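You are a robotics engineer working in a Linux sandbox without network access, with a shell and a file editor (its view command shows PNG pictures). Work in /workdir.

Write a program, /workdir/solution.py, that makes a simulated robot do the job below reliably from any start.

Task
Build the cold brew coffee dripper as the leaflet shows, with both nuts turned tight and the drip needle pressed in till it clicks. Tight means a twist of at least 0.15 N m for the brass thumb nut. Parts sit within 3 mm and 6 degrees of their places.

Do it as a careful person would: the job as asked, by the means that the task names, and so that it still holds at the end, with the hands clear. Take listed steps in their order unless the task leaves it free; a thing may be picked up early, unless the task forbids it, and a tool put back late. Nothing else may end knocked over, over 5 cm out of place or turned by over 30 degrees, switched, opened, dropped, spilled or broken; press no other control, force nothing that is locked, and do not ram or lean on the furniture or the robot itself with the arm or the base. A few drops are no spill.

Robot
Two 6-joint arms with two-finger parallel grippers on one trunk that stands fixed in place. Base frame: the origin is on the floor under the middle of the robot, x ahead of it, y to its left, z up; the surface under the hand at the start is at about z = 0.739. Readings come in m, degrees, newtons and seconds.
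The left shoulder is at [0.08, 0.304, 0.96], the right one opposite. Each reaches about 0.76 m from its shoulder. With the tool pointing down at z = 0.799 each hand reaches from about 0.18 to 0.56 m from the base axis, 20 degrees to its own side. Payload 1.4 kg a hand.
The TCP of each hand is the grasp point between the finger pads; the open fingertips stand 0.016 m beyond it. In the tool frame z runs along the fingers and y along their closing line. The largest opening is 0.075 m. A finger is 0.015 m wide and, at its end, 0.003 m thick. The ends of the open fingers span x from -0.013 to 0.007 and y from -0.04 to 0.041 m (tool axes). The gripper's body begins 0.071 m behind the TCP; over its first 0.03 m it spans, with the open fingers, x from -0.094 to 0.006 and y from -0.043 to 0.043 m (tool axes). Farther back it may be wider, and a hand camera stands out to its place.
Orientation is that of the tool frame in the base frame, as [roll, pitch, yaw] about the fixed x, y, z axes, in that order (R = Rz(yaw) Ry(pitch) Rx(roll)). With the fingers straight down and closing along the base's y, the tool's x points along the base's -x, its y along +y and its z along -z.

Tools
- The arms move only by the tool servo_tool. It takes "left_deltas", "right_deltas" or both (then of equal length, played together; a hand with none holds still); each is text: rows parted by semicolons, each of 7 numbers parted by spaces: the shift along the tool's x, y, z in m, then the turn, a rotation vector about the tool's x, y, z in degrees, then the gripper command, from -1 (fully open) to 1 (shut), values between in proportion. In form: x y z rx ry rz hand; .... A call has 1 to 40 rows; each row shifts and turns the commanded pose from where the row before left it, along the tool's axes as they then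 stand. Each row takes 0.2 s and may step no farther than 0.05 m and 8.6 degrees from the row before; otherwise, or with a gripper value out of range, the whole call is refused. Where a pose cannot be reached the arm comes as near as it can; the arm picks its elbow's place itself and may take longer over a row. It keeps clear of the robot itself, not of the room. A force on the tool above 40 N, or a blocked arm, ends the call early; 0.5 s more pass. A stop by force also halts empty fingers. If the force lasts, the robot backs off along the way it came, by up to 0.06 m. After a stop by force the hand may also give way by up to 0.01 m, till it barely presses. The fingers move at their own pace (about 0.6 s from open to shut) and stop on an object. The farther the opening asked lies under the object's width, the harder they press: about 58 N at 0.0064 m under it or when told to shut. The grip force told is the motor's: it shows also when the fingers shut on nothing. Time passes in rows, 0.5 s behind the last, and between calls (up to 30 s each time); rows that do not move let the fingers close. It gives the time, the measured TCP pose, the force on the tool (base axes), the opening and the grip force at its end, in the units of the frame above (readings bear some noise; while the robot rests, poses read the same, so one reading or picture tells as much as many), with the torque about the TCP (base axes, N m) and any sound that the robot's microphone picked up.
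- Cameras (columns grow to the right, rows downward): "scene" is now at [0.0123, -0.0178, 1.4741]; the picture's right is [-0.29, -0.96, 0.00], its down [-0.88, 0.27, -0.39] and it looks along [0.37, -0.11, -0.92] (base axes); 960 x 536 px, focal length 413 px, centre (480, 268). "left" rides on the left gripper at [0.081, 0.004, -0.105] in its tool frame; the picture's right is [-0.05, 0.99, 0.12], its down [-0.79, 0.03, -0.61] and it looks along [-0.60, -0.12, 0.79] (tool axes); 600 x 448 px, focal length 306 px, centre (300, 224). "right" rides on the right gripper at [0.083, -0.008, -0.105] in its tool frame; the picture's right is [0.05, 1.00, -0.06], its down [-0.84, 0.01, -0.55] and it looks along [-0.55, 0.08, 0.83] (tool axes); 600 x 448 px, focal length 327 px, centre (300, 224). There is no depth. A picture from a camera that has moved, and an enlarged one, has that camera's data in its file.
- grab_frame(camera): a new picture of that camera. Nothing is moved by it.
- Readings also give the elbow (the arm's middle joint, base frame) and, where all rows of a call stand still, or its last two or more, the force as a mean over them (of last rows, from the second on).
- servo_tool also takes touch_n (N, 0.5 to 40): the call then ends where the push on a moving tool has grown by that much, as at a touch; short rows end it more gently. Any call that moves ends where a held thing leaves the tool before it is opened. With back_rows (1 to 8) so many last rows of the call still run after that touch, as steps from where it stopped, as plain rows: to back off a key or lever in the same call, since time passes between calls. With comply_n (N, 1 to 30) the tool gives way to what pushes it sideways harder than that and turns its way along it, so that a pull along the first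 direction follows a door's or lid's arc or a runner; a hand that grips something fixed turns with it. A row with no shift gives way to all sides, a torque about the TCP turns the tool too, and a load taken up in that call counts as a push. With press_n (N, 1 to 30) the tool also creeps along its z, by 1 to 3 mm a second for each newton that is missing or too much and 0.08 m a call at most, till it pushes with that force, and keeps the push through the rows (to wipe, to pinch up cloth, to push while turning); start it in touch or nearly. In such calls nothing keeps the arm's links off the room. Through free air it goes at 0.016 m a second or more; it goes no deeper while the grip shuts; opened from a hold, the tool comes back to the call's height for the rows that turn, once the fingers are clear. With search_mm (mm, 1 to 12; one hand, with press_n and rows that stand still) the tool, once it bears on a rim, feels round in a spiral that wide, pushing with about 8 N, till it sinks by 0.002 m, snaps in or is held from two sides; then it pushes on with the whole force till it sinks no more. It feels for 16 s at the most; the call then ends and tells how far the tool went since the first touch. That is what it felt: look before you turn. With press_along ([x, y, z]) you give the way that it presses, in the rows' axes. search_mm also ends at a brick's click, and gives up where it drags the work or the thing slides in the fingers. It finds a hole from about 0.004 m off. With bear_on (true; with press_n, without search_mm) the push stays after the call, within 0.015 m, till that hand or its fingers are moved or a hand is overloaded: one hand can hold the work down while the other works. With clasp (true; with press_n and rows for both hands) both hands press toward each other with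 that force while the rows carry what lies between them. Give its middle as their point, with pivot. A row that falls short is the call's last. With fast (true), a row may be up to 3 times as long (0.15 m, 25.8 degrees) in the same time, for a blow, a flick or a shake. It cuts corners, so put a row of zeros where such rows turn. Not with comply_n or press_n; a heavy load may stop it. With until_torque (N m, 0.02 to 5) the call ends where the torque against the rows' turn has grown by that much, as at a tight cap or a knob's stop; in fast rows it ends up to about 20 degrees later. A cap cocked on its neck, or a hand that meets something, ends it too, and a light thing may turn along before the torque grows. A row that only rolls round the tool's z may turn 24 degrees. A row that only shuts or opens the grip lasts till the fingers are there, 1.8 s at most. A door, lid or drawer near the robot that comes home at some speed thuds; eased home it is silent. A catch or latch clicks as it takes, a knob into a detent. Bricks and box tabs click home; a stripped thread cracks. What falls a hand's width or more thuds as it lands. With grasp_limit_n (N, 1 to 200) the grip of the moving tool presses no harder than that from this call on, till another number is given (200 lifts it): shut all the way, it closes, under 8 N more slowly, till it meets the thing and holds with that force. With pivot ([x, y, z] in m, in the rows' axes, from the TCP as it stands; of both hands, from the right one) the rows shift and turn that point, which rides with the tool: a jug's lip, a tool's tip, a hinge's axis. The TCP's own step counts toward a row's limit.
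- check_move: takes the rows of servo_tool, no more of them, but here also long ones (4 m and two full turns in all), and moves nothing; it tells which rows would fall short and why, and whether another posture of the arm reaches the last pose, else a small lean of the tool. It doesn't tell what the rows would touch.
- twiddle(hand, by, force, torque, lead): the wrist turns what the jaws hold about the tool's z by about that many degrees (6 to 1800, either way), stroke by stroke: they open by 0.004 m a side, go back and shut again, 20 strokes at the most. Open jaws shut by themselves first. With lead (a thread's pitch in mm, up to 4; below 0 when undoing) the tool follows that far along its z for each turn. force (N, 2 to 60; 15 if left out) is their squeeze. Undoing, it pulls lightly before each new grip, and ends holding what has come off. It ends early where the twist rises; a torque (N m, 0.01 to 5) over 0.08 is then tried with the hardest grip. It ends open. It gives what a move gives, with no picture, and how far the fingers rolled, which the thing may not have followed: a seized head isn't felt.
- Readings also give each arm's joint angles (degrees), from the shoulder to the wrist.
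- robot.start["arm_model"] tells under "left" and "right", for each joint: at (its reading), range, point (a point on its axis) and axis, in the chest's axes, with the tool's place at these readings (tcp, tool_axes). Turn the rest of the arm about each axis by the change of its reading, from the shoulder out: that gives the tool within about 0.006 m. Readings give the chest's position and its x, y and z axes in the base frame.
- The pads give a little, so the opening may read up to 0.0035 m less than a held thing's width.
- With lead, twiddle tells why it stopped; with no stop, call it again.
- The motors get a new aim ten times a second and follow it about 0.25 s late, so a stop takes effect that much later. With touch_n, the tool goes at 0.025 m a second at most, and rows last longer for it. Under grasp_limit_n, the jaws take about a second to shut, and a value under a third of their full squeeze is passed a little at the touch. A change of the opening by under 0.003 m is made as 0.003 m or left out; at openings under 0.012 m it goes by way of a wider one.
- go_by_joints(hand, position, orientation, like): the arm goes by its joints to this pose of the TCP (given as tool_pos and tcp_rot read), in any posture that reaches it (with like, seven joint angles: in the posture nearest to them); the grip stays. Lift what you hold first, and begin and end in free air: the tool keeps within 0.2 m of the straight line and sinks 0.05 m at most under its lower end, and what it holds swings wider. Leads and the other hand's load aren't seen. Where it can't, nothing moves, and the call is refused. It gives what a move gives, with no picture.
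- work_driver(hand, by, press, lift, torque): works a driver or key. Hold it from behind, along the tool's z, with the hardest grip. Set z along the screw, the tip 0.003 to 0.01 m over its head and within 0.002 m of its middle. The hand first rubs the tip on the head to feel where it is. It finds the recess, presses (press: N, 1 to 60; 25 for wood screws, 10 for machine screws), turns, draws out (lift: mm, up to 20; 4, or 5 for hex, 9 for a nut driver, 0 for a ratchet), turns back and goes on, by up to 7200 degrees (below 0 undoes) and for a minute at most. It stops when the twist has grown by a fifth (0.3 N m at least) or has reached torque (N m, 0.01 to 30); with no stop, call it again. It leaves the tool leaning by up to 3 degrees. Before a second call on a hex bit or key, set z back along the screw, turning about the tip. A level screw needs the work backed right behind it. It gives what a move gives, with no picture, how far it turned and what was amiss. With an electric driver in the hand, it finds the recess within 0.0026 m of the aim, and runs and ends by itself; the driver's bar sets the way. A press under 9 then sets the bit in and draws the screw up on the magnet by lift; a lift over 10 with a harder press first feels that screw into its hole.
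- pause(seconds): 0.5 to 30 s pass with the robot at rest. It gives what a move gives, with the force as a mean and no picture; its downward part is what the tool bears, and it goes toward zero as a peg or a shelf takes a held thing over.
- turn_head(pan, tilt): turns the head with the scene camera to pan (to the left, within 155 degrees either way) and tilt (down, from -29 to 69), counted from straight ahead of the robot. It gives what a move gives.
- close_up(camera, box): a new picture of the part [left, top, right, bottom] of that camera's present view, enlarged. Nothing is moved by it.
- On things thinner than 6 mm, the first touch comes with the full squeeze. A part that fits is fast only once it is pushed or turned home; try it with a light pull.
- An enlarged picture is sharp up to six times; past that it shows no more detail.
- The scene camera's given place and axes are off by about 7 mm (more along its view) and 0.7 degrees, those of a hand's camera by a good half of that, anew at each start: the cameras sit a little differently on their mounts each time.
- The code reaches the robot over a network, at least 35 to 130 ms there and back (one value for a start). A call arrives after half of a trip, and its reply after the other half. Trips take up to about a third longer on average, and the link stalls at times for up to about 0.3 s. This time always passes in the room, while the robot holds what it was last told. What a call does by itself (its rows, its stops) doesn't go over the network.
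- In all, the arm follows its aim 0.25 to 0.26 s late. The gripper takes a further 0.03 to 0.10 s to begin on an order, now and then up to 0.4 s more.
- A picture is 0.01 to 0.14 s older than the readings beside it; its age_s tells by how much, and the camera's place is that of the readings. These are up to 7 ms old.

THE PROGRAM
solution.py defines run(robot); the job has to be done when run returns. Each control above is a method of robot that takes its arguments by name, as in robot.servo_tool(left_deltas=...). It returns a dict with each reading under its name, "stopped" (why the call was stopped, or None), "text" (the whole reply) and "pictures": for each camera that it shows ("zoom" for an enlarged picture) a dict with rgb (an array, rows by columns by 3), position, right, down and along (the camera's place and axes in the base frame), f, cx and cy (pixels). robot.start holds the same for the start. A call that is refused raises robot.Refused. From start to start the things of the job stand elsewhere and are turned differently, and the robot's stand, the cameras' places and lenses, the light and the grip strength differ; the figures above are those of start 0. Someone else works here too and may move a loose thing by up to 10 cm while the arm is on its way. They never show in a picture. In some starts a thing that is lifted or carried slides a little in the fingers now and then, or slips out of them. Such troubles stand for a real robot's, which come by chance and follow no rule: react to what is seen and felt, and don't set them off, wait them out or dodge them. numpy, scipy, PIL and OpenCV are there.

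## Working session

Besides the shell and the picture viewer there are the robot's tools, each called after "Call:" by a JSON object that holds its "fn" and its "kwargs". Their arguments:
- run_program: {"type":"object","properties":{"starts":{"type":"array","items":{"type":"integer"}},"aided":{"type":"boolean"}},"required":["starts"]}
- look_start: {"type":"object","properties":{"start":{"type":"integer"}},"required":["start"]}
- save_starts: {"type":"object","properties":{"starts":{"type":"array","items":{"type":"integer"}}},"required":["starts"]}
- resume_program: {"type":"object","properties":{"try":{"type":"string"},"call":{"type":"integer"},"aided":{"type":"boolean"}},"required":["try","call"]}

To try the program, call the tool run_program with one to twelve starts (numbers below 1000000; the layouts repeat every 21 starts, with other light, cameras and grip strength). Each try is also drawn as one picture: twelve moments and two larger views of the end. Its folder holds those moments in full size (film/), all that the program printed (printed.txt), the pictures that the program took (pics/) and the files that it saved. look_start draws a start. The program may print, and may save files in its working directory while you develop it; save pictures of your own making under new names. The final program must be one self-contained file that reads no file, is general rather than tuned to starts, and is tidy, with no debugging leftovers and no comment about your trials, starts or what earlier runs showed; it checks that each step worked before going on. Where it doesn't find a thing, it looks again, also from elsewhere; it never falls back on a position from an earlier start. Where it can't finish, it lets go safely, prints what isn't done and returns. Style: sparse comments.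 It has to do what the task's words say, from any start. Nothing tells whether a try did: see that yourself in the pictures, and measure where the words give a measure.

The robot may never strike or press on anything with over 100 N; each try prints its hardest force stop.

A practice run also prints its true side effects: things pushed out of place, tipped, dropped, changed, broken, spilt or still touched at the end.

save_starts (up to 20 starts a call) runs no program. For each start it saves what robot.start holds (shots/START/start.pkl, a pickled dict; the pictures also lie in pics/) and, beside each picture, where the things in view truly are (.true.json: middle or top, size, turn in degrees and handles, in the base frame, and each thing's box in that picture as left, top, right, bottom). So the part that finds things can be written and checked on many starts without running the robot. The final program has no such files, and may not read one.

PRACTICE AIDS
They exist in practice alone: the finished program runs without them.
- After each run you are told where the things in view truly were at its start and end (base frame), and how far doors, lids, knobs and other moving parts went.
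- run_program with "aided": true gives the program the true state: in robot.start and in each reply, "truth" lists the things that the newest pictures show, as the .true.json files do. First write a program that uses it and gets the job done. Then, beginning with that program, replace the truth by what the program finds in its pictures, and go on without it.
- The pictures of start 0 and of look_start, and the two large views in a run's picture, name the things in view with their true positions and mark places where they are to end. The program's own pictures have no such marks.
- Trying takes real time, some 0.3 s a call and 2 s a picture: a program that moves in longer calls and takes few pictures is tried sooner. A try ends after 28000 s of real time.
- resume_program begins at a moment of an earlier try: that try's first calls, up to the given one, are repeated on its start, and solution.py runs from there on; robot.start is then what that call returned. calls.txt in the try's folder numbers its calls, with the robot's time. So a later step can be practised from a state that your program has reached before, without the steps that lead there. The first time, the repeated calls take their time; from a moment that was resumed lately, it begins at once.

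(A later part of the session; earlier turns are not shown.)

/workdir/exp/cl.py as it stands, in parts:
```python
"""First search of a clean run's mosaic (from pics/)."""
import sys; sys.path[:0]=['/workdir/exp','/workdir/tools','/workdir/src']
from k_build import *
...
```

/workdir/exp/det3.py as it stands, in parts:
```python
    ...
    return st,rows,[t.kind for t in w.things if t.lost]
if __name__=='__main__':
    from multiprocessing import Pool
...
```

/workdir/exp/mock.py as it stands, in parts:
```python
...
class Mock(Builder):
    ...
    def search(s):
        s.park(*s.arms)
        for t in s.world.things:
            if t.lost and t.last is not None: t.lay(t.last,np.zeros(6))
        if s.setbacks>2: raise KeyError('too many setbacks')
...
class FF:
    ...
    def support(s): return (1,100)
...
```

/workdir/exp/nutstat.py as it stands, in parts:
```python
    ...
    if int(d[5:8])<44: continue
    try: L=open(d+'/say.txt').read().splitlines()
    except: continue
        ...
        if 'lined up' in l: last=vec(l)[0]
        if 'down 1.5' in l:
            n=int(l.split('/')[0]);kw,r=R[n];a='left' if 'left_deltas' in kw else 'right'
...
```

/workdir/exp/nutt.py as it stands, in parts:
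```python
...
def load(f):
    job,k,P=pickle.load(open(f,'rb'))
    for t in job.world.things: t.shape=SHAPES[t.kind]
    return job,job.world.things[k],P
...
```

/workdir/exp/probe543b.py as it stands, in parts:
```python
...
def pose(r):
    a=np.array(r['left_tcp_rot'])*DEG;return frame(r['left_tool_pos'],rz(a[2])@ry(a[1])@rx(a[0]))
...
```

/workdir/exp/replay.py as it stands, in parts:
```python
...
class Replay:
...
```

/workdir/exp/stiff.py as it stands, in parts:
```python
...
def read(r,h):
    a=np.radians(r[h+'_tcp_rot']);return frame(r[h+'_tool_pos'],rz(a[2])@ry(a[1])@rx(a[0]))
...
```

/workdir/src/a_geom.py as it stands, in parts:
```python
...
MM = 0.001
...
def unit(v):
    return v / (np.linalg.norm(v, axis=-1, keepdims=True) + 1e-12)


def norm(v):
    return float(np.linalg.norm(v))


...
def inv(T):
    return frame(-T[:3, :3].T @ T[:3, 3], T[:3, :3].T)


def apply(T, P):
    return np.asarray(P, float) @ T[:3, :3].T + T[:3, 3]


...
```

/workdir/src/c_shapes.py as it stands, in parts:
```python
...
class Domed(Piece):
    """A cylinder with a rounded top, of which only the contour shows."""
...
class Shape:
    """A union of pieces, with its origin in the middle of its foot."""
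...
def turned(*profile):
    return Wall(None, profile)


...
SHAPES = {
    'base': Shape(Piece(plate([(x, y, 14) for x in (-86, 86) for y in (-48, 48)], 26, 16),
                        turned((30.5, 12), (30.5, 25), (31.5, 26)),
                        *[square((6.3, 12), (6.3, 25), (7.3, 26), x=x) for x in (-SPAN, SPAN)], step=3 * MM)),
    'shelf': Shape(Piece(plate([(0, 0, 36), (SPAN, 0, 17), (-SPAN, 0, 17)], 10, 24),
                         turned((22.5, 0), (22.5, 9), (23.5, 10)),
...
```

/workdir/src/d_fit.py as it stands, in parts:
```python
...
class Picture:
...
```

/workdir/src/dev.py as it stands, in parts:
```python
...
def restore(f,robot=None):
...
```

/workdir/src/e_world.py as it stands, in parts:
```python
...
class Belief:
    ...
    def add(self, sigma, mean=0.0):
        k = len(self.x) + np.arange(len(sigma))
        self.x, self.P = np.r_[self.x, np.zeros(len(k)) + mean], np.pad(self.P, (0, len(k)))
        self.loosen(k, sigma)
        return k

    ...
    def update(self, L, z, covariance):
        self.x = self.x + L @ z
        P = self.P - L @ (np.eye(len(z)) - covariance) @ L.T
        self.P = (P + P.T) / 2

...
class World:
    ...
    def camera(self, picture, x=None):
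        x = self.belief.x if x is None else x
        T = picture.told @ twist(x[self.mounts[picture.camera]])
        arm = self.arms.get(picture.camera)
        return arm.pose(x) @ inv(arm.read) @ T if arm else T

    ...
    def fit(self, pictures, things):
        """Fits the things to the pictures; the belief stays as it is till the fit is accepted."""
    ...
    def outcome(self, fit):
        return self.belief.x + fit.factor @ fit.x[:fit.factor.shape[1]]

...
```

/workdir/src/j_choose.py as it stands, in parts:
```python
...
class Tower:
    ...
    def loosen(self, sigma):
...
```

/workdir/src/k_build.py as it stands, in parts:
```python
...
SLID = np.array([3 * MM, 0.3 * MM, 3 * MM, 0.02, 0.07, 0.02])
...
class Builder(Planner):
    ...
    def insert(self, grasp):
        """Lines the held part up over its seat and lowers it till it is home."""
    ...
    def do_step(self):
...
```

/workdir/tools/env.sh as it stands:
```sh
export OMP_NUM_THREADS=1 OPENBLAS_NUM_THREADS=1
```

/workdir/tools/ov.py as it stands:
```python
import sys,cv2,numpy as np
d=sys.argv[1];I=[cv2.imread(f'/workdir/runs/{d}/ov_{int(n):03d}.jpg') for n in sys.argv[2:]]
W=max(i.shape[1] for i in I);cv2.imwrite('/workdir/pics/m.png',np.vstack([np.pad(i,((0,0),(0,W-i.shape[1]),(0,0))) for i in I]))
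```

```bash
cd /workdir && cat exp/replay.py; sed -n '/^class Domed/,/^class \|^def /p' src/c_shapes.py; sed -n 255,284p src/c_shapes.py; ls runs/055_start525 | grep -v ov_ ; ls runs/055_start525/pics | wc -l; ls exp
```

```text
"""Replays a run's log to the program (no robot): valid while the program asks the same calls."""
import sys; sys.path.insert(0,'/workdir/src')
from k_build import *
import dev,pickle,glob,json
class End(BaseException): pass
class Replay:
    class Refused(Exception): pass
    def __init__(s,d,n,stop):
        s.L={};s.n=n;s.stop=stop;f=open(d+'/log.pkl','rb')
        files=[p for p in sorted(glob.glob(d+'/pics/*.png'),key=lambda p:int(p.split('/')[-1].split('_')[0]))]
        s.meta=[(p,json.load(open(p[:-3]+'json'))) for p in files]
        while True:
            try: n,name,kw,r=pickle.load(f)
            except EOFError: break
            s.L[n]=(name,kw,r)
        s.zoom=dict(zip([n for n in sorted(s.L)[::-1] if s.L[n][0]=='close_up'],[f for f in files[::-1] if f.endswith('zoom.png')]))
    def get(s,n):
        name,kw,r=s.L[n]
        for c,p in r['pictures'].items():
            f=s.zoom[n] if n in s.zoom else min((m for m in s.meta if m[0].endswith(c+'.png')),key=lambda m:(abs(m[1]['cx']-p['cx'])+abs(m[1]['f']-p['f'])+1e3*norm(np.subtract(m[1]['position'],p['position']))>.3,abs(int(m[0].split('/')[-1].split('_')[0])-n*1.2)))[0]
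            p['rgb']=cv2.imread(f)[...,::-1].copy();p['file']=f
        return r
    def __getattr__(s,name):
        def call(**kw):
            s.n+=1
            if s.n>s.stop: raise End
            assert s.L[s.n][0]==name,(s.n,name,s.L[s.n][0])
            return s.get(s.n)
        return call
def upto(d,n,stop):
    dev.OUT=sys.stdout;dev.checkpoint=lambda j:None
    job=dev.restore(f'{d}/state_{n}.pkl',Replay(d,n,stop))
    try:
        for _ in range(17): job.do_step()
    except End: pass
    return job
class Domed(Piece):
    """A cylinder with a rounded top, of which only the contour shows."""

    def __init__(self, radius, side, height, *holes):
        super().__init__(turned((radius, 0), (radius, side), (0.7 * radius, height)), *holes, step=1.5 * MM)
        self.centre, self.axes = UP * side * MM, np.array([radius, radius, height - side]) * MM

    def edges(self, eye):
        edges, to_eye = super().edges(eye), (eye - self.centre) / self.axes
        across = unit(np.cross(to_eye, UP))
        axes, a = np.array([across, np.cross(across, unit(to_eye))]), np.linspace(0.1, np.pi - 0.1, 22)
        contour = to_eye / (to_eye @ to_eye) + np.c_[np.cos(a), np.sin(a)] @ axes
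        along = unit(np.c_[-np.sin(a), np.cos(a)] @ axes * self.axes)
        return np.vstack([edges[edges[:, 2] < self.centre[2] - SLACK], np.c_[self.centre + contour * self.axes, along]])

    def hides(self, P, eye):
        return super().hides(P, eye) & ((P[:, 2] < self.centre[2]) | (np.linalg.norm((P - self.centre) / self.axes, axis=1) > 1.1))


class Solid:
    'base': Shape(Piece(plate([(x, y, 14) for x in (-86, 86) for y in (-48, 48)], 26, 16),
                        turned((30.5, 12), (30.5, 25), (31.5, 26)),
                        *[square((6.3, 12), (6.3, 25), (7.3, 26), x=x) for x in (-SPAN, SPAN)], step=3 * MM)),
    'shelf': Shape(Piece(plate([(0, 0, 36), (SPAN, 0, 17), (-SPAN, 0, 17)], 10, 24),
                         turned((22.5, 0), (22.5, 9), (23.5, 10)),
                         *[square((6.6, 0), (6.6, 9), (7.6, 10), x=x) for x in (-SPAN, SPAN)], step=3 * MM)),
    'cup': Shape(Piece(turned((29, 0), (30, 1), (30, 31.8)), turned((26.6, 4), (26.6, 31), (27.6, 31.8)))),
    'beaker': Shape(Piece(turned((24.2, 0), (26, 2), (26, 84.7)), turned((23, 4), (23, 84.7)),
                          clear=True, rings=(35, 47, 59, 71))),
    'funnel': Shape(Piece(turned((20.4, 0), (22.4, 2), (22.4, 8), (28, 8), (28, 22.7)),
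                          turned((2.7, 0), (2.7, 3), (19.2, 3), (19.2, 11), (25, 15), (25.3, 22.7)))),
    'long': Shape(Piece(square((5, 0), (6, 1), (6, 13), (11, 13), (11, 132), (6, 132), (6, 154), (5, 155)), step=3 * MM)),
    'amber': Shape(Piece(turned((20.2, 0), (22, 2), (22, 28), (27, 28), (27, 62.7)),
                         turned((18.8, 4), (18.8, 31), (24, 34), (24, 62.7)), clear=True)),
    'filter': Shape(Piece(turned((17, 0), (18, 1), (18, 4), (2, 4), (2, 37), (6, 39), (6, 49), (5, 50)))),
    'dish': Shape(Piece(turned((22, 0), (23.4, 1.5), (23.4, 6), (28, 6), (28, 17.7)),
                        turned((20.3, 2.6), (20.3, 9), (25.6, 12), (25.6, 17.7)))),
    'short': Shape(Piece(square((11, 0), (11, 70), (6, 70), (6, 77), (5, 78)), square((6.4, 0), (6.4, 14))),
                   Piece(turned((3, 78), (3, 89), (2, 90)), step=0.7 * MM)),
    'nut': Shape(Domed(12.5, 11, 16, turned((3.2, 0), (3.2, 11)))),
    'flask': Shape(Piece(turned((20.2, 0), (22, 2), (22, 22), (30, 22), (30, 76.6)),
                         turned((19, 3), (19, 25), (27, 28), (27, 76.6)), clear=True, rings=(35.7, 46, 56.5, 67)),
                   Piece(turned((7.8, 3), (7.8, 16)), turned((3, 3), (3, 12), (6, 16)))),
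    'needle': Shape(Piece(turned((1.5, 0), (3, 2), (3, 80.5), (6.3, 80.5), (6.3, 98), (4.4, 100)))),
    'lid': Shape(Piece(turned((24.8, 0), (26.4, 1.6), (26.4, 6), (30, 6), (30, 15), (29, 16)),
                       turned((9.2, 0), (7.7, 1.4), (7.7, 16)))),
    'rack': Shape(block(220, 60, 18.8)),
    'rest': Shape(block(184, 10.5, 15.5, -40), block(184, 10.5, 15.5, 40), block(10.5, 69.5, 6)),
    'leaflet': Shape(Solid([(x, y, z) for y in (-226, 226) for x, z in ((-2, 0), (156, 274), (175, 0))])),
}
calls.txt
film
film.png
final.jpg
log.pkl
ov
pics
printed.txt
say.txt
solution.py
state_106.pkl
state_134.pkl
state_161.pkl
state_184.pkl
state_210.pkl
state_233.pkl
state_257.pkl
state_287.pkl
state_29.pkl
state_314.pkl
state_356.pkl
state_439.pkl
state_50.pkl
state_553.pkl
state_582.pkl
state_615.pkl
state_77.pkl
486
__pycache__
att.py
blk.py
c_shapes_old.py
cal0.pkl
cal0.py
cal1.py
cal2.py
cal3.py
cal4.py
cal5.py
cal6.py
calrun.py
cl.py
clean_053.py
clean_056.py
cmp.py
col.py
collect.py
det.py
det2.py
det3.py
detall.py
drift.py
drop.py
fallback_035.py
feas.py
fing.py
ghost.py
grab.py
jl.py
leaf.py
leaf2.py
leaf3.py
lib0.py
main.py
mkw.py
mock.py
mos.py
nb.py
nutfit.py
nutstat.py
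nutt.py
nz.py
ov0.py
probe543.py
probe543b.py
prof.py
prof2.py
rd.py
reach.py
rect.py
replay.py
res.py
rp1.py
selfa.py
selfb.py
selfc.py
selfd.py
selfe.py
selff.py
show.py
slips.py
stiff.py
stiff2.py
sv.py
sv2.py
svr.py
t.py
t2.py
top.py
tr.py
tser.py
txt.py
why.py
```

```bash
cd /workdir && . tools/env.sh && python tools/ov.py 055_start525 143 145 148 && cat src/d_fit.py
```

```text
from c_body import *


# ---------------------------------------------------------------- fitting shapes to pictures

OPPONENT = np.array([[0.3, 0.5, 0.2], [0.9, -0.9, 0.0], [0.35, 0.35, -0.7]], np.float32)


def sample(image, uv):
    uv = uv.astype(np.float32)
    return cv2.remap(image, uv[..., 0], uv[..., 1], cv2.INTER_LINEAR, borderMode=cv2.BORDER_REPLICATE)


def edge_strength(slope, light):
    contrast = (slope / (0.8 + 0.012 * light)) ** 2
    return contrast / (1 + contrast)


class Picture:
    def __init__(self, data, camera=None):
        self.camera = camera
        self.rgb = np.asarray(data['rgb'], np.uint8)
        self.f = float(data['f'])
        self.centre = np.array([data['cx'], data['cy']]) - 0.5
        self.size = np.array(self.rgb.shape[1::-1])
        U, _, V = np.linalg.svd(np.c_[data['right'], data['down'], data['along']])
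        self.told = frame(data['position'], U @ V)

    def project(self, P):
        return self.centre + self.f * P[..., :2] / np.maximum(P[..., 2:], 1e-4)

    def ray(self, uv):
        xy = (np.asarray(uv, float) - self.centre) / self.f
        return np.concatenate([xy, np.ones(xy.shape[:-1] + (1,))], -1)

    def shows(self, P, border=3):
        uv = self.project(P)
        return (P[..., 2] > 0.01) & np.all((uv > border) & (uv < self.size - 1 - border), -1)

    @cached_property
    def tones(self):
        return cv2.GaussianBlur(cv2.transform(self.rgb.astype(np.float32), OPPONENT), (0, 0), 0.6)

    @cached_property
    def hues(self):
        """Logarithms of brightness, redness and blueness at half size."""
        small = cv2.pyrDown(self.rgb).astype(np.float32)
        return cv2.transform(np.log(small + 8), np.array([[1 / 3, 1 / 3, 1 / 3], [1, -1, 0], [0, -1, 1]]))

    @cached_property
    def pyramid(self):
        """Edge strength in eight directions, max-pooled to five resolutions."""
        gx = cv2.Sobel(self.tones, -1, 1, 0, scale=0.125)
        gy = cv2.Sobel(self.tones, -1, 0, 1, scale=0.125)
        add = np.ones((1, 3))
        a = cv2.GaussianBlur(cv2.transform(gx * gx - gy * gy, add), (0, 0), 1.0)
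        b = cv2.GaussianBlur(cv2.transform(2 * gx * gy, add), (0, 0), 1.0)
        power, angle = cv2.cartToPolar(a, b)
        crest = power / (cv2.dilate(power, np.ones((3, 3))) + 1e-6)
        strength = edge_strength(0.7 * np.sqrt(power), cv2.blur(self.tones[..., 0], (7, 7))) * crest
        layers, levels = [], []
        for k in range(8):
            off = np.abs(np.abs(angle - np.float32(k * np.pi / 4)) - np.float32(np.pi))
            layers.append((255 * strength * np.clip((off - 2.1) / 0.5, 0, 1)).astype(np.uint8))
        for _ in range(5):
            levels.append(np.array([cv2.GaussianBlur(m, (3, 3), 0.7) for m in layers]))
            layers = [cv2.dilate(m, np.ones((3, 3)))[::2, ::2] for m in layers]
        return levels

    def strength(self, uv, normal, level):
        """Edge strength, from 0 to 1, across the normals at these pixels."""
        maps = self.pyramid[level]
        way = np.round(np.arctan2(normal[..., 1], normal[..., 0]) * 8 / np.pi).astype(int) % 8
        cell = (uv / 2 ** level + 0.5).astype(np.int32)
        u, v = np.clip(cell[..., 0], 0, maps.shape[2] - 1), np.clip(cell[..., 1], 0, maps.shape[1] - 1)
        return maps[way, v, u] * np.float32(1 / 255)

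    def crossings(self, uv, normal, reach):
        """Offsets and strengths of the edges that cross each normal."""
        steps = np.arange(-reach - 2, reach + 3)
        line = uv[:, None] + steps[:, None] * normal[:, None]
        along = normal[:, None, ::-1] * (1, -1)
        tones = sum(sample(self.tones, line + k * along) for k in (-3, -1.5, 0, 1.5, 3)) / 5
        slope = np.linalg.norm(tones[:, 2:] - tones[:, :-2], axis=2) / 2
        left, mid, right = slope[:, :-2], slope[:, 1:-1], slope[:, 2:]
        peak = (mid > left) & (mid >= right)
        fine = np.where(peak, 0.5 * (right - left) / (np.abs(2 * mid - left - right) + 1e-6), 0)
        return steps[2:-2] + fine, edge_strength(mid, tones[:, 2:-2, 0]) * peak


def stitch(whole, tiles):
    """One picture out of enlarged parts of the whole view, with that view's exposure."""
    f = tiles[0]['f']
    corners = [-f / t['f'] * np.array([t['cx'], t['cy']]) for t in tiles]
    origin = np.min(corners, 0)
    ends = [c - origin + f / t['f'] * np.array(t['rgb'].shape[1::-1]) for t, c in zip(tiles, corners)]
    rgb = np.zeros((*np.max(ends, 0).astype(int)[::-1], 3), np.uint8)
    for t, corner in zip(tiles, corners):
        part, shrink = np.asarray(t['rgb'], np.uint8), whole['f'] / t['f']
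        u, v = np.maximum(corner * whole['f'] / f + (whole['cx'], whole['cy']), 0).round().astype(int)
        same = whole['rgb'][v:v + round(part.shape[0] * shrink), u:u + round(part.shape[1] * shrink)]
        part = cv2.transform(part, np.diag(same.mean((0, 1)) / part.mean((0, 1))))
        cv2.warpAffine(part, np.c_[f / t['f'] * np.eye(2), corner - origin], rgb.shape[1::-1],
                       rgb, cv2.INTER_CUBIC, cv2.BORDER_TRANSPARENT)
    return dict(tiles[0], rgb=rgb, cx=-origin[0], cy=-origin[1])


def unhidden(P, blockers):
    """Which points the camera sees past the blockers, each a shape and the transform from the camera into it."""
    seen = np.ones(len(P), bool)
    for shape, back in blockers:
        if seen.any():
            seen[seen] = ~shape.hides(apply(back, P[seen]), back[:3, 3])
    return seen


class Trace:
    """The visible edge points of one shape in one picture."""

    def __init__(self, picture, view, index, shape, A, blockers):
        self.picture, self.view, self.index = picture, view, index
        edges = shape.edges(np.linalg.inv(A)[:3, 3])
        edges = edges[picture.shows(apply(A, edges[:, :3]))]
        self.edges = edges[unhidden(apply(A, edges[:, :3]), blockers)]
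        self.points = np.c_[self.edges[:, :3], np.ones(len(self.edges))]
        self.support = np.zeros(len(self.edges))

    def place(self, A, slopes):
        P = self.points @ A[:3].T
        self.depth = np.maximum(P[:, 2], 0.01)
        self.uv = self.picture.project(P)
        along = unit(self.picture.project(P + 1e-4 * self.edges[:, 3:] @ A[:3, :3].T) - self.uv)
        self.normal = along[:, ::-1] * (1, -1)
        dP = np.einsum('kij,nj->nik', slopes[:, :3], self.points)
        z = self.depth[:, None, None]
        self.motion = self.picture.f * (dP[:, :2] - P[:, :2, None] * dP[:, 2:] / z) / z
        self.across = np.einsum('ni,nik->nk', self.normal, self.motion)


class Fit:
    """Finds the parameters, each of unit variance about zero, that lay shapes' edges on those of pictures.

    views holds each picture with its blockers; model(x) gives for each the shapes' transforms into its camera.
    """

    def __init__(self, views, shapes, model, count):
        self.views, self.shapes, self.model, self.x = views, shapes, model, np.zeros(count)
        self.information = np.eye(count)
        self.slopes = (np.array([model(0.01 * e) for e in np.eye(count)]) - model(self.x)) * 100
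        self.retrace()

    def retrace(self):
        self.traces = []
        for v, ((picture, blockers), places) in enumerate(zip(self.views, self.model(self.x))):
            blockers = list(zip(self.shapes, np.linalg.inv(places))) + blockers
            traces = [Trace(picture, v, k, shape, places[k], blockers) for k, shape in enumerate(self.shapes)]
            self.traces += [t for t in traces if len(t.edges) > 3]
        self.place()

    def place(self):
        places = self.model(self.x)
        for t in self.traces:
            t.place(places[t.view, t.index], self.slopes[:, t.view, t.index])

    def search(self, rng, swarm=700, repeats=2):
        """Coarse-to-fine random search within the prior; it is linear, so it is repeated after a long step."""
        if not self.traces:
            return self
        thin = max(1, sum(len(t.uv) for t in self.traces) // 500)
        picks = [slice(None, None, min(thin, 1 + len(t.uv) // 60)) for t in self.traces]
        across = np.vstack([t.across[k] for t, k in zip(self.traces, picks)])
        gain, axes = np.linalg.eigh(across.T @ across / len(across))
        if gain.sum() < 1.5:
            return self
        top = int(np.clip(np.ceil(np.log2(np.sqrt(gain.sum()) / 3 + 1e-3)), 0, 4))
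        X = 1.3 * rng.standard_normal((2 * swarm, len(self.x)))
        X[0] = self.x
        X = self.x + (X - self.x) @ (axes * (gain > 0.05)) @ axes.T
        for level in np.repeat(np.arange(top, -1, -1), 2):
            score = -0.004 * len(across) * np.sum(X ** 2, 1)
            moves = (X - self.x).astype(np.float32)
            for t, k in zip(self.traces, picks):
                uv = np.tensordot(moves, t.motion[k].astype(np.float32), (1, 2)) + t.uv[k].astype(np.float32)
                score += t.picture.strength(uv, t.normal[k], level).sum(1)
            best = X[np.argsort(-score)[:swarm // 14]]
            spread = 0.7 * (gain > 0.05) / np.sqrt(1 + np.maximum(gain, 0) / 4.0 ** level)
            X = np.repeat(best, 13, 0)
            X = np.vstack([best, X + (rng.standard_normal(X.shape) * spread) @ axes.T])
        pixels, self.x = np.abs(across @ (best[0] - self.x)).mean(), best[0]
        self.retrace()
        return self.search(rng, swarm, repeats - 1) if repeats and pixels > 15 else self

    def refine(self, widths=(2.5, 1.8, 1.2, 0.9, 0.8)):
        """Gauss-Newton steps toward softly assigned edges, with a shrinking tolerance in pixels."""
        for width in widths:
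            found = [t.picture.crossings(t.uv, t.normal, int(3 * width + 2)) for t in self.traces]
            step = np.zeros(len(self.x))
            for _ in range(4):
                H, g = np.eye(len(self.x)), -self.x
                for t, (offset, strength) in zip(self.traces, found):
                    miss = offset - (t.across @ step)[:, None]
                    near = strength * np.exp(-0.5 * (miss / width) ** 2)
                    total = near.sum(1) + 1e-9
                    aim = (near * offset).sum(1) / total
                    weight = total / (total + 0.25) / (1.0 + (0.4 * MM * t.picture.f / t.depth) ** 2)
                    H = H + t.across.T @ (weight[:, None] * t.across)
                    g = g + t.across.T @ (weight * aim)
                    t.support = (strength * np.exp(-0.5 * (miss / 1.2) ** 2)).max(1)
                step = np.linalg.solve(H, g)
            self.x, self.information = self.x + step, H
            self.place()
        return self

    def support(self, index=None, view=None):
        """How much of the visible outline lies on edges, and how many points that is of."""
        parts = [t.support for t in self.traces if index in (None, t.index) and view in (None, t.view)]
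        if not parts:
            return 0.0, 0
        points = np.concatenate(parts)
        return float(points.mean()), len(points)
```

View /workdir/pics/m.png

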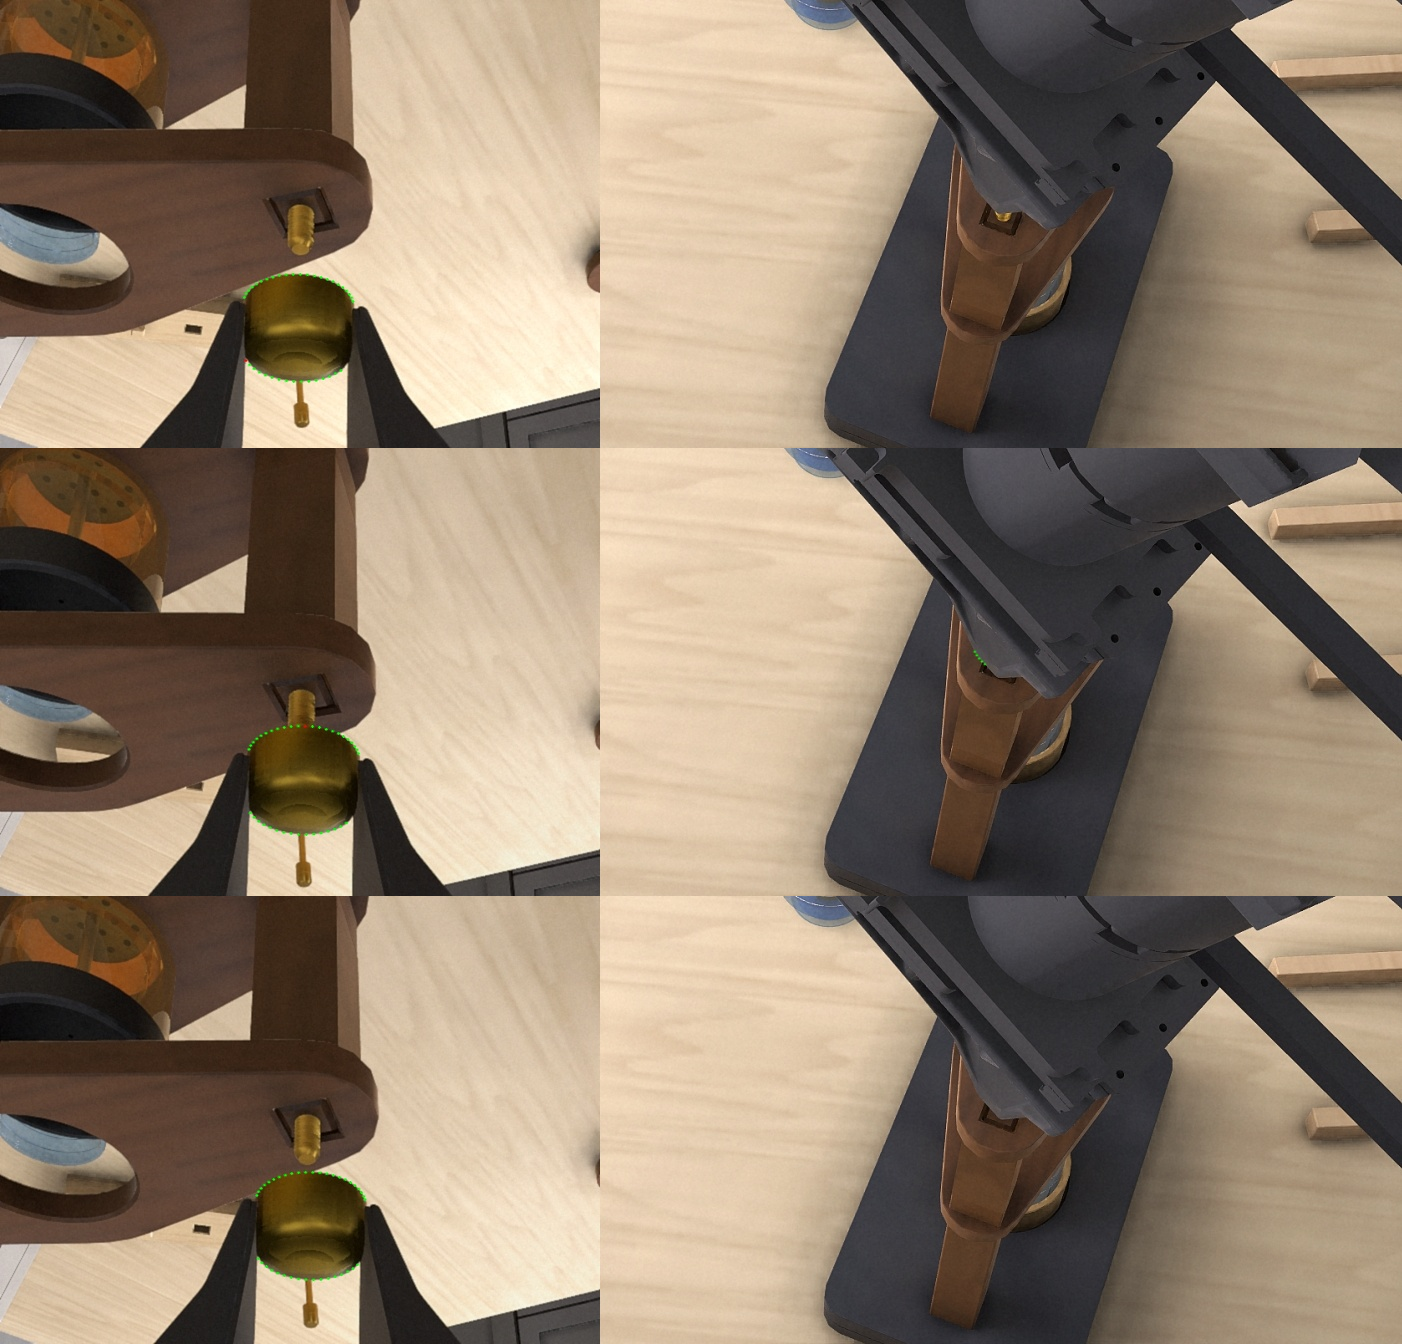

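```bash
cd /workdir && . tools/env.sh && cat > exp/nutcollect.py <<'EOF'
import sys,os,re,copy,gzip
sys.path.insert(0,'/workdir/exp')
from replay import *
import copy as cp
dev.OUT=open(os.devnull,'w');dev.checkpoint=lambda j:None;dev.sighted=lambda *a:None
out=[]
orig=Builder.look_at_load
def hook(self,pictures,thing):
    raw=[dict(rgb=p.rgb,f=p.f,centre=p.centre,size=p.size,told=p.told,camera=p.camera) for p in pictures]
    calls=[a.call for a in self.arms]
    for a in self.arms: a.call=None
    out.append((TAG,pickle.dumps((self.world,self.world.things.index(thing),self.seat)),raw))
    for a,c in zip(self.arms,calls): a.call=c
    orig(self,pictures,thing)
Builder.look_at_load=hook
for d in sorted(glob.glob(f'runs/{sys.argv[1]}_start*')):
    L=open(d+'/say.txt').read().splitlines()
    for step in (12,13):
        i=[k for k,l in enumerate(L) if f'== checkpoint {step} ' in l][0];n=int(L[i].split('/')[0])
        stop=[int(l.split('/')[0]) for l in L[i:] if 'down 1.5' in l][0]-1
        TAG=(d[5:],step)
        job=dev.restore(f'{d}/state_{n}.pkl',Replay(d,n,stop))
        try: job.do_step()
        except End: pass
        except Exception as e: print(TAG,repr(e)[:80])
pickle.dump(out,open(f'/tmp/nuts_{sys.argv[1]}.pkl','wb'));print(len(out))
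EOF
(timeout 500 python exp/nutcollect.py 052 > /tmp/a.txt 2>&1 &) ; timeout 500 python exp/nutcollect.py 055 2>&1 | tail; sleep 5; tail /tmp/a.txt
```

```text
77
```

```bash
cd /workdir && . tools/env.sh && sleep 15; cat /tmp/a.txt; cat > exp/nutbias.py <<'EOF'
import sys,os,pickle
sys.path.insert(0,'/workdir/src')
from k_build import *
import c_shapes
np.set_printoptions(precision=1,suppress=True,linewidth=200)
D=pickle.load(open('/tmp/nuts_055.pkl','rb'))+pickle.load(open('/tmp/nuts_052.pkl','rb'))
def pics(raw):
    out=[]
    for r in raw:
        p=Picture.__new__(Picture);p.__dict__.update(r);out.append(p)
    return out
def study(shape,verbose=False):
    rows=[]
    for tag,blob,raw in D:
        if len(raw)<2: continue
        w,k,seat=pickle.loads(blob);t=w.things[k];t.shape=shape;P=pics(raw)
        t.loosen(SLID*np.repeat((1,.15),3))
        both=w.fit(P,[t])
        if both.support(view=1)[1]<18 or both.support(view=1)[0]<.7: continue
        hand=w.fit(P[:1],[t])
        C=w.camera(P[0]);los=unit(t.middle-C[:3,3])
        rel=lambda x:apply(inv(w.camera(P[0],x)),t.pose(x)[:3,3])
        dd=(norm(rel(w.outcome(hand)))-norm(rel(w.outcome(both))))/MM
        prior=(norm(rel(w.belief.x))-norm(rel(w.outcome(both))))/MM
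        rows.append((np.degrees(np.arccos(-los[2])),dd,prior,hand.support()[0],both.support(view=0)[0],both.support(view=1)[0],w.scale))
        if verbose: print(tag,np.array(rows[-1])*(1,1,1,100,100,100,100))
    rows=np.array(rows)
    for a,b in ((30,52),(52,60),(60,68),(68,74),(74,100),(0,100)):
        r=rows[(rows[:,0]>=a)&(rows[:,0]<b)]
        if len(r): print(a,b,len(r),r.mean(0)*(1,1,1,100,100,100,100),'sd',r[:,1].std().round(2))
if __name__=='__main__':
    study(SHAPES['nut'])
EOF
time timeout 500 python exp/nutbias.py
```

```text
78
30 52 31 [50.2  0.8  0.2 86.3 83.2 86.4 97.8] sd 0.78
52 60 33 [57.4  1.2  0.5 85.1 80.8 87.6 97.7] sd 0.85
60 68 19 [63.7  1.1 -0.1 88.2 83.7 87.  98.1] sd 0.68
68 74 4 [69.4  0.7  0.3 84.7 82.8 85.3 92.9] sd 0.72
74 100 18 [ 76.8   0.4  -0.1  84.8  83.2  92.3 100.9] sd 0.52
0 100 105 [60.2  0.9  0.2 86.  82.5 87.8 98.2] sd 0.8
real	0m19.482s
user	0m19.020s
sys	0m1.026s
```

```bash
cd /workdir && . tools/env.sh && cat > exp/nutzoom.py <<'EOF'
from nutbias import *
ims=[];seen=set()
for tag,blob,raw in D[::-1]:
    if len(raw)<2 or tag in seen: continue
    w,k,seat=pickle.loads(blob);t=w.things[k];t.shape=SHAPES['nut'];P=pics(raw)
    t.loosen(SLID*np.repeat((1,.15),3));f=w.fit(P,[t])
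    if f.support(view=1)[1]<18: continue
    seen.add(tag)
    tr=f.traces[0];c=tr.uv.mean(0);h=np.ptp(tr.uv,axis=0).max()*.68;k=400/(2*h)
    M=np.array([[k,0,200-k*c[0]],[0,k,200-k*c[1]]]);im=cv2.warpAffine(P[0].rgb,M,(400,400),flags=cv2.INTER_CUBIC)
    for u,s in zip(tr.uv,tr.support): cv2.circle(im,tuple(((M@(*u,1))*8).round().astype(int).tolist()),9,(0,255,0) if s>.4 else (255,0,0),-1,cv2.LINE_AA,3)
    ims.append(im[...,::-1])
    if len(ims)==8: break
cv2.imwrite('/workdir/pics/m.png',np.vstack([np.hstack(ims[:4]),np.hstack(ims[4:])]))
EOF
cd exp && timeout 200 python nutzoom.py
```

```text
(no output)
```

View /workdir/pics/m.png

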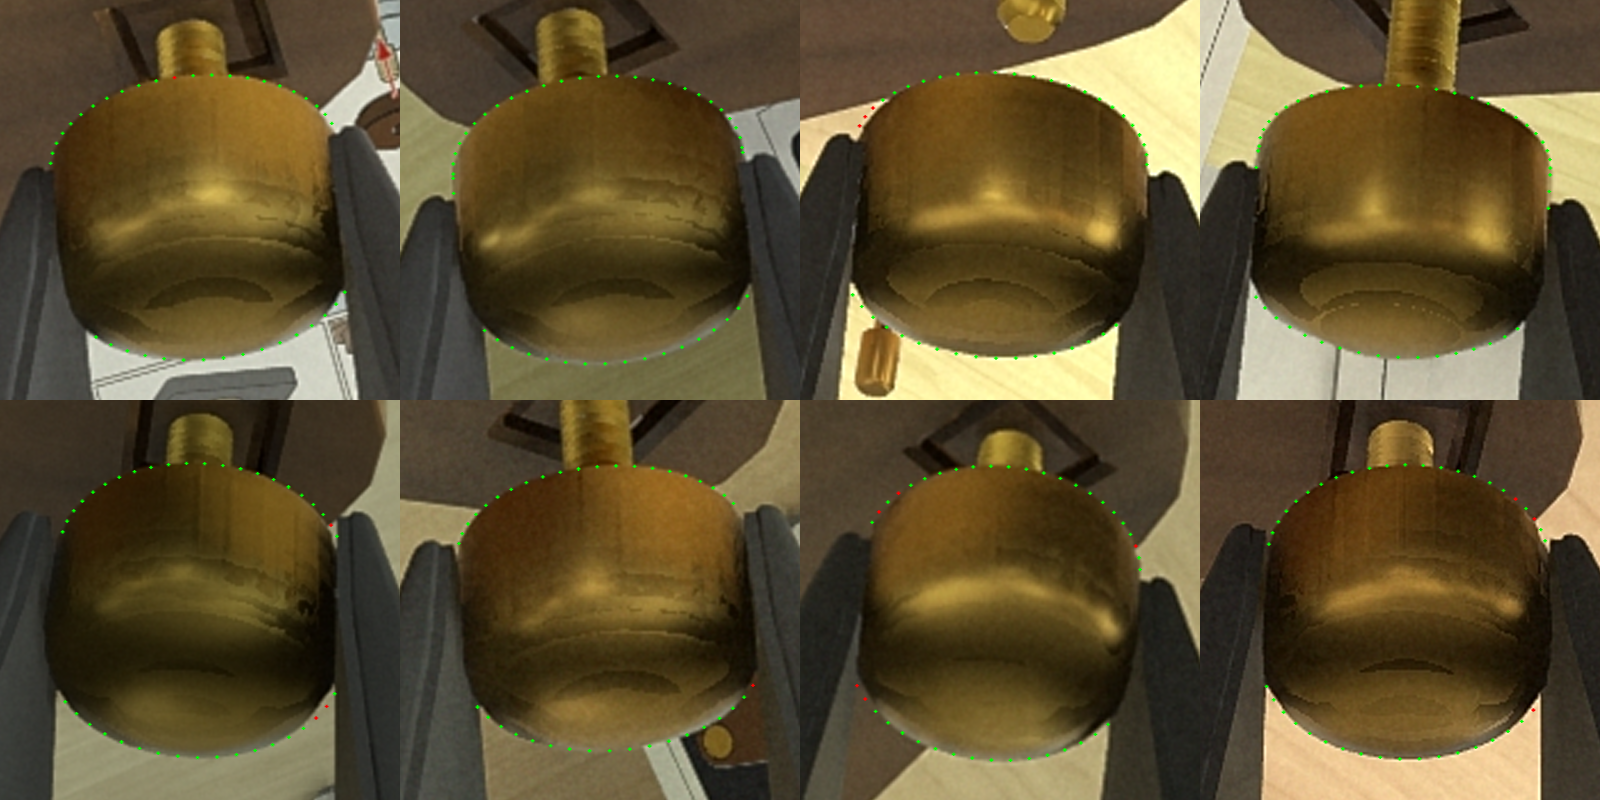

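```bash
cd /workdir && . tools/env.sh && cat > exp/nutvar.py <<'EOF'
from nutbias import *
for v in eval(sys.argv[1]):
    print(v,flush=True);study(Shape(Domed(*v, turned((3.2, 0), (3.2, 11)))))
EOF
cd exp && (timeout 300 python nutvar.py "[(12.3,11,16),(12.15,11,16),(12.3,10.5,16)]" > /tmp/a.txt &) ; cd /workdir/exp; timeout 300 python nutvar.py "[(12.2,11.5,16),(12.25,11,16.2),(12.25,11,15.8)]"; sleep 3; cat /tmp/a.txt
```

```text
(12.2, 11.5, 16)
30 52 31 [50.2  0.2  0.7 87.4 86.5 86.  97.8] sd 0.65
52 60 31 [57.4  0.5  0.9 86.4 84.9 87.4 98. ] sd 0.64
60 68 19 [63.7  0.5  0.4 89.2 87.7 84.1 98.1] sd 0.6
68 74 6 [69.4  0.1  0.8 84.7 83.7 81.6 92.8] sd 0.33
74 100 17 [ 76.9  -0.2   0.4  82.9  82.3  92.1 101.2] sd 0.85
0 100 104 [60.3  0.3  0.6 86.5 85.4 86.8 98.2] sd 0.71
(12.25, 11, 16.2)
30 52 29 [50.1 -0.1  0.7 87.9 86.9 86.8 97.8] sd 0.62
52 60 34 [57.1  0.3  1.  86.5 85.3 87.5 97.9] sd 0.7
60 68 19 [63.7  0.3  0.3 90.6 89.3 85.1 98.1] sd 0.54
68 74 6 [69.4 -0.   0.8 87.4 86.9 82.2 92.8] sd 0.42
74 100 17 [ 76.9   0.    0.3  87.   87.   92.  101.2] sd 0.41
0 100 105 [60.3  0.1  0.7 87.8 86.8 87.3 98.1] sd 0.63
(12.25, 11, 15.8)
30 52 31 [50.2 -0.4  0.8 86.4 85.2 86.9 97.8] sd 0.68
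52 60 34 [57.4  0.1  1.1 85.5 84.3 87.5 98. ] sd 0.66
60 68 18 [63.8 -0.1  0.5 89.3 88.6 85.4 97.7] sd 0.58
68 74 5 [69.6 -0.4  1.2 85.2 84.  82.3 92.9] sd 0.49
74 100 17 [ 76.9  -0.7   0.5  84.2  83.2  91.8 101.2] sd 0.44
0 100 105 [60.1 -0.2  0.8 86.2 85.1 87.4 98.2] sd 0.68
(12.3, 11, 16)
30 52 31 [50.2  0.   0.7 86.9 86.  86.7 97.8] sd 0.65
52 60 32 [57.4  0.3  0.9 85.9 84.5 88.1 97.9] sd 0.67
60 68 19 [63.7  0.4  0.3 89.6 88.5 85.6 98.1] sd 0.55
68 74 5 [69.3 -0.2  0.6 85.5 85.  83.5 92.9] sd 0.4
74 100 17 [ 76.9  -0.2   0.3  85.4  85.   91.9 101.2] sd 0.46
0 100 104 [60.2  0.1  0.6 86.8 85.8 87.6 98.2] sd 0.64
(12.15, 11, 16)
30 52 30 [50.2 -0.6  1.1 87.1 85.1 86.9 97.7] sd 0.66
52 60 33 [57.4 -0.3  1.2 85.9 84.7 86.8 97.7] sd 0.68
60 68 19 [63.7 -0.2  0.7 90.1 89.3 84.1 98.1] sd 0.49
68 74 4 [69.6 -0.6  1.  83.5 82.4 86.3 92.9] sd 0.36
74 100 17 [ 76.9  -0.6   0.6  85.8  84.8  91.1 101.2] sd 0.39
0 100 103 [60.2 -0.4  1.  86.9 85.6 87.  98.2] sd 0.62
(12.3, 10.5, 16)
30 52 30 [50.2 -0.6  1.  86.1 84.6 87.6 97.7] sd 0.68
52 60 32 [57.4 -0.3  1.1 85.  83.6 88.9 97.9] sd 0.71
60 68 19 [63.7 -0.2  0.5 89.4 88.7 86.5 98.1] sd 0.52
68 74 4 [69.6 -0.6  0.9 85.5 85.5 84.7 92.9] sd 0.42
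74 100 17 [ 76.9  -0.6   0.4  87.9  86.8  92.3 101.2] sd 0.45
0 100 102 [60.2 -0.4  0.8 86.6 85.4 88.5 98.2] sd 0.65
```

```bash
cd /workdir && . tools/env.sh && cat > exp/strokestat.py <<'EOF'
import glob,re,numpy as np
np.set_printoptions(precision=1,suppress=True,linewidth=200)
out=[]
for d in sorted(glob.glob('runs/05[025]_start*')):
    cur=None
    for l in open(d+'/say.txt'):
        m=re.search(r'screw (\w+) lean (\S+) sweep (\S+)',l)
        if m: cur=[d[5:],m[1],float(m[2]),float(m[3]),[],[]];out.append(cur)
        m=re.search(r'stroke (\S+) \[[^\]]*\] (\S+) (\S+) \[([^\]]*)\]',l)
        if m: cur[4 if float(m[1])>1.7 else 5].append(np.array(m[4].split(),float))
for c in sorted(out,key=lambda c:c[2]):
    if c[2]>=24 and c[4] and c[5]:
        f,s=np.array(c[4]),np.array(c[5]);print(*c[:4],len(f),'fast',f.mean(0),'sd',f.std(0),'| slow',s.mean(0),'sd',s.std(0))
print(np.unique([round(c[2]) for c in out],return_counts=True))
EOF
python exp/strokestat.py
```

```text
050_start442 left 24.0 112.0 14 fast [ 0.3 -0.7 -0.9] sd [0.3 0.7 0.6] | slow [ 0.  -2.  -0.5] sd [0.2 0.2 0.5]
050_start458 left 24.0 132.0 11 fast [-1.1 -1.1 -0.7] sd [0.4 0.3 0.3] | slow [-0.9 -1.2 -0.9] sd [0.1 0.2 0.6]
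052_start484 left 24.0 112.0 13 fast [-0.  -1.  -0.9] sd [0.4 0.7 0.9] | slow [-0.3 -1.8 -0.6] sd [0.3 0.9 0.9]
052_start493 left 24.0 116.0 15 fast [ 1.1 -1.1 -1. ] sd [0.5 0.7 0.6] | slow [ 1.2 -1.5 -0.6] sd [0.3 0.1 0.4]
052_start494 right 24.0 140.0 15 fast [-0.6 -0.5 -1.2] sd [0.5 0.3 0.4] | slow [ 0.1 -1.2 -1.2] sd [0.3 0.2 0.6]
052_start496 left 24.0 124.0 12 fast [-0.3 -1.2 -1. ] sd [0.4 0.8 0.7] | slow [-0.6 -2.1 -0.6] sd [0.5 0.2 0.6]
052_start502 left 24.0 132.0 15 fast [-0.7 -1.1 -0.8] sd [0.5 0.9 0.5] | slow [-0.9 -0.8 -0.8] sd [0.4 0.6 0.5]
055_start526 left 24.0 112.0 14 fast [ 0.5 -1.3 -0.3] sd [0.5 1.  0.8] | slow [ 0.2 -0.9 -1.8] sd [0.  0.2 0.4]
055_start527 right 24.0 132.0 14 fast [ 0.7 -0.1 -0.9] sd [0.6 0.5 0.5] | slow [ 0.6 -0.9 -1. ] sd [0.3 0.6 0.3]
055_start533 left 24.0 140.0 11 fast [ 0.4 -1.1 -0.9] sd [0.3 0.6 0.5] | slow [ 0.4 -0.9 -0.7] sd [0.2 0.5 0.3]
055_start534 left 24.0 132.0 10 fast [-0.  -0.4 -2.3] sd [0.4 0.3 0.6] | slow [-0.3 -0.6 -2.5] sd [0.2 1.  0.7]
055_start535 left 24.0 116.0 14 fast [ 0.1 -1.3 -0.8] sd [0.5 0.4 0.4] | slow [ 0.8 -1.6 -0.5] sd [0.4 0.5 1.2]
050_start445 right 31.0 100.0 16 fast [ 2.  -0.9 -0. ] sd [0.9 0.6 1.3] | slow [ 2.9 -2.1  1.3] sd [0.3 0.6 0.8]
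052_start487 right 31.0 100.0 16 fast [ 1.6 -1.3  0.3] sd [1.2 0.7 1.3] | slow [ 0.7 -1.3  0.5] sd [0.7 0.6 0.6]
052_start488 left 31.0 100.0 17 fast [-0.1 -1.6 -0.7] sd [0.6 1.  1. ] | slow [-0.1 -2.5 -0. ] sd [0.3 0.5 1.5]
052_start489 left 31.0 116.0 18 fast [-1.  -2.  -0.2] sd [0.6 1.3 0.9] | slow [-0.2 -1.6 -0.7] sd [0.2 0.1 0.4]
052_start490 left 31.0 124.0 13 fast [ 0.  -1.2  0. ] sd [0.6 0.9 1. ] | slow [-0.5 -1.1 -1.3] sd [0.3 0.6 0.6]
052_start493 left 31.0 124.0 13 fast [-0.  -1.7 -0.3] sd [0.8 1.  0.9] | slow [-0.8 -2.2  0.1] sd [0.4 0.4 0.3]
052_start499 right 31.0 104.0 18 fast [ 0.5 -0.8 -0.7] sd [1.  0.6 0.9] | slow [ 0.8 -0.7  0.3] sd [0.2 0.1 0.5]
055_start488 left 31.0 100.0 16 fast [ 0.  -2.4  0.3] sd [0.5 0.7 1.2] | slow [-0.4 -2.7  0. ] sd [0.4 0.7 1. ]
055_start529 right 31.0 100.0 17 fast [ 1.7 -0.9 -0.3] sd [0.9 0.3 1. ] | slow [ 1.7 -0.8 -1.3] sd [0. 0. 0.]
055_start531 left 31.0 116.0 18 fast [-0.7 -2.1  0.3] sd [0.6 1.1 0.9] | slow [-0.2 -2.9  0.7] sd [0.7 0.8 0.5]
055_start532 left 31.0 124.0 13 fast [ 0.3 -1.4 -0.9] sd [0.6 0.9 1.1] | slow [-0.4 -1.3 -0.7] sd [0.3 1.1 0.7]
055_start535 left 31.0 124.0 12 fast [ 0.2 -1.4 -1. ] sd [0.9 0.8 1.1] | slow [-1.1 -2.7  0.8] sd [0.7 0.8 0.7]
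050_start442 left 43.0 84.0 19 fast [-0.  -2.9 -0.4] sd [0.5 1.2 1.7] | slow [ 0.5 -3.3  0.3] sd [0.5 1.  1.2]
050_start458 left 43.0 92.0 19 fast [ 1.  -2.7  0.7] sd [0.4 1.2 1.5] | slow [ 1.  -1.3  0. ] sd [0.5 1.2 2.3]
052_start484 left 43.0 84.0 19 fast [ 0.  -1.4 -0.1] sd [0.9 1.2 1.5] | slow [ 0.  -1.2 -1. ] sd [0.5 0.9 1.1]
052_start489 left 43.0 76.0 29 fast [ 1.1 -1.6  0.1] sd [0.6 0.9 1.2] | slow [ 1.4 -2.6  1.5] sd [0.8 1.5 1.7]
052_start490 right 43.0 84.0 22 fast [ 2.8 -0.2  1.5] sd [1.9 0.5 1.6] | slow [ 2.9 -0.1  1.6] sd [1.9 0.6 2.1]
055_start531 left 43.0 72.0 27 fast [ 1.7 -3.1  1.3] sd [0.7 1.2 1.9] | slow [ 1.9 -2.4  1.4] sd [0.6 1.1 1.5]
055_start532 right 43.0 84.0 20 fast [3.5 0.1 1.5] sd [1.9 1.  2. ] | slow [ 3.7 -0.7  1.8] sd [1.1 0.6 1.2]
055_start534 left 43.0 92.0 14 fast [ 1.1 -2.2  0.3] sd [0.5 1.4 1.5] | slow [ 1.8 -3.2  0.8] sd [0.7 1.  1.5]
050_start461 left 48.0 76.0 23 fast [-0.3 -2.9  0.6] sd [0.9 1.3 1.9] | slow [-0.3 -3.1  0.8] sd [0.7 0.6 1.3]
(array([ 0,  8, 16, 24, 31, 43, 48]), array([ 3, 10, 14, 12, 12, 11,  1]))
```

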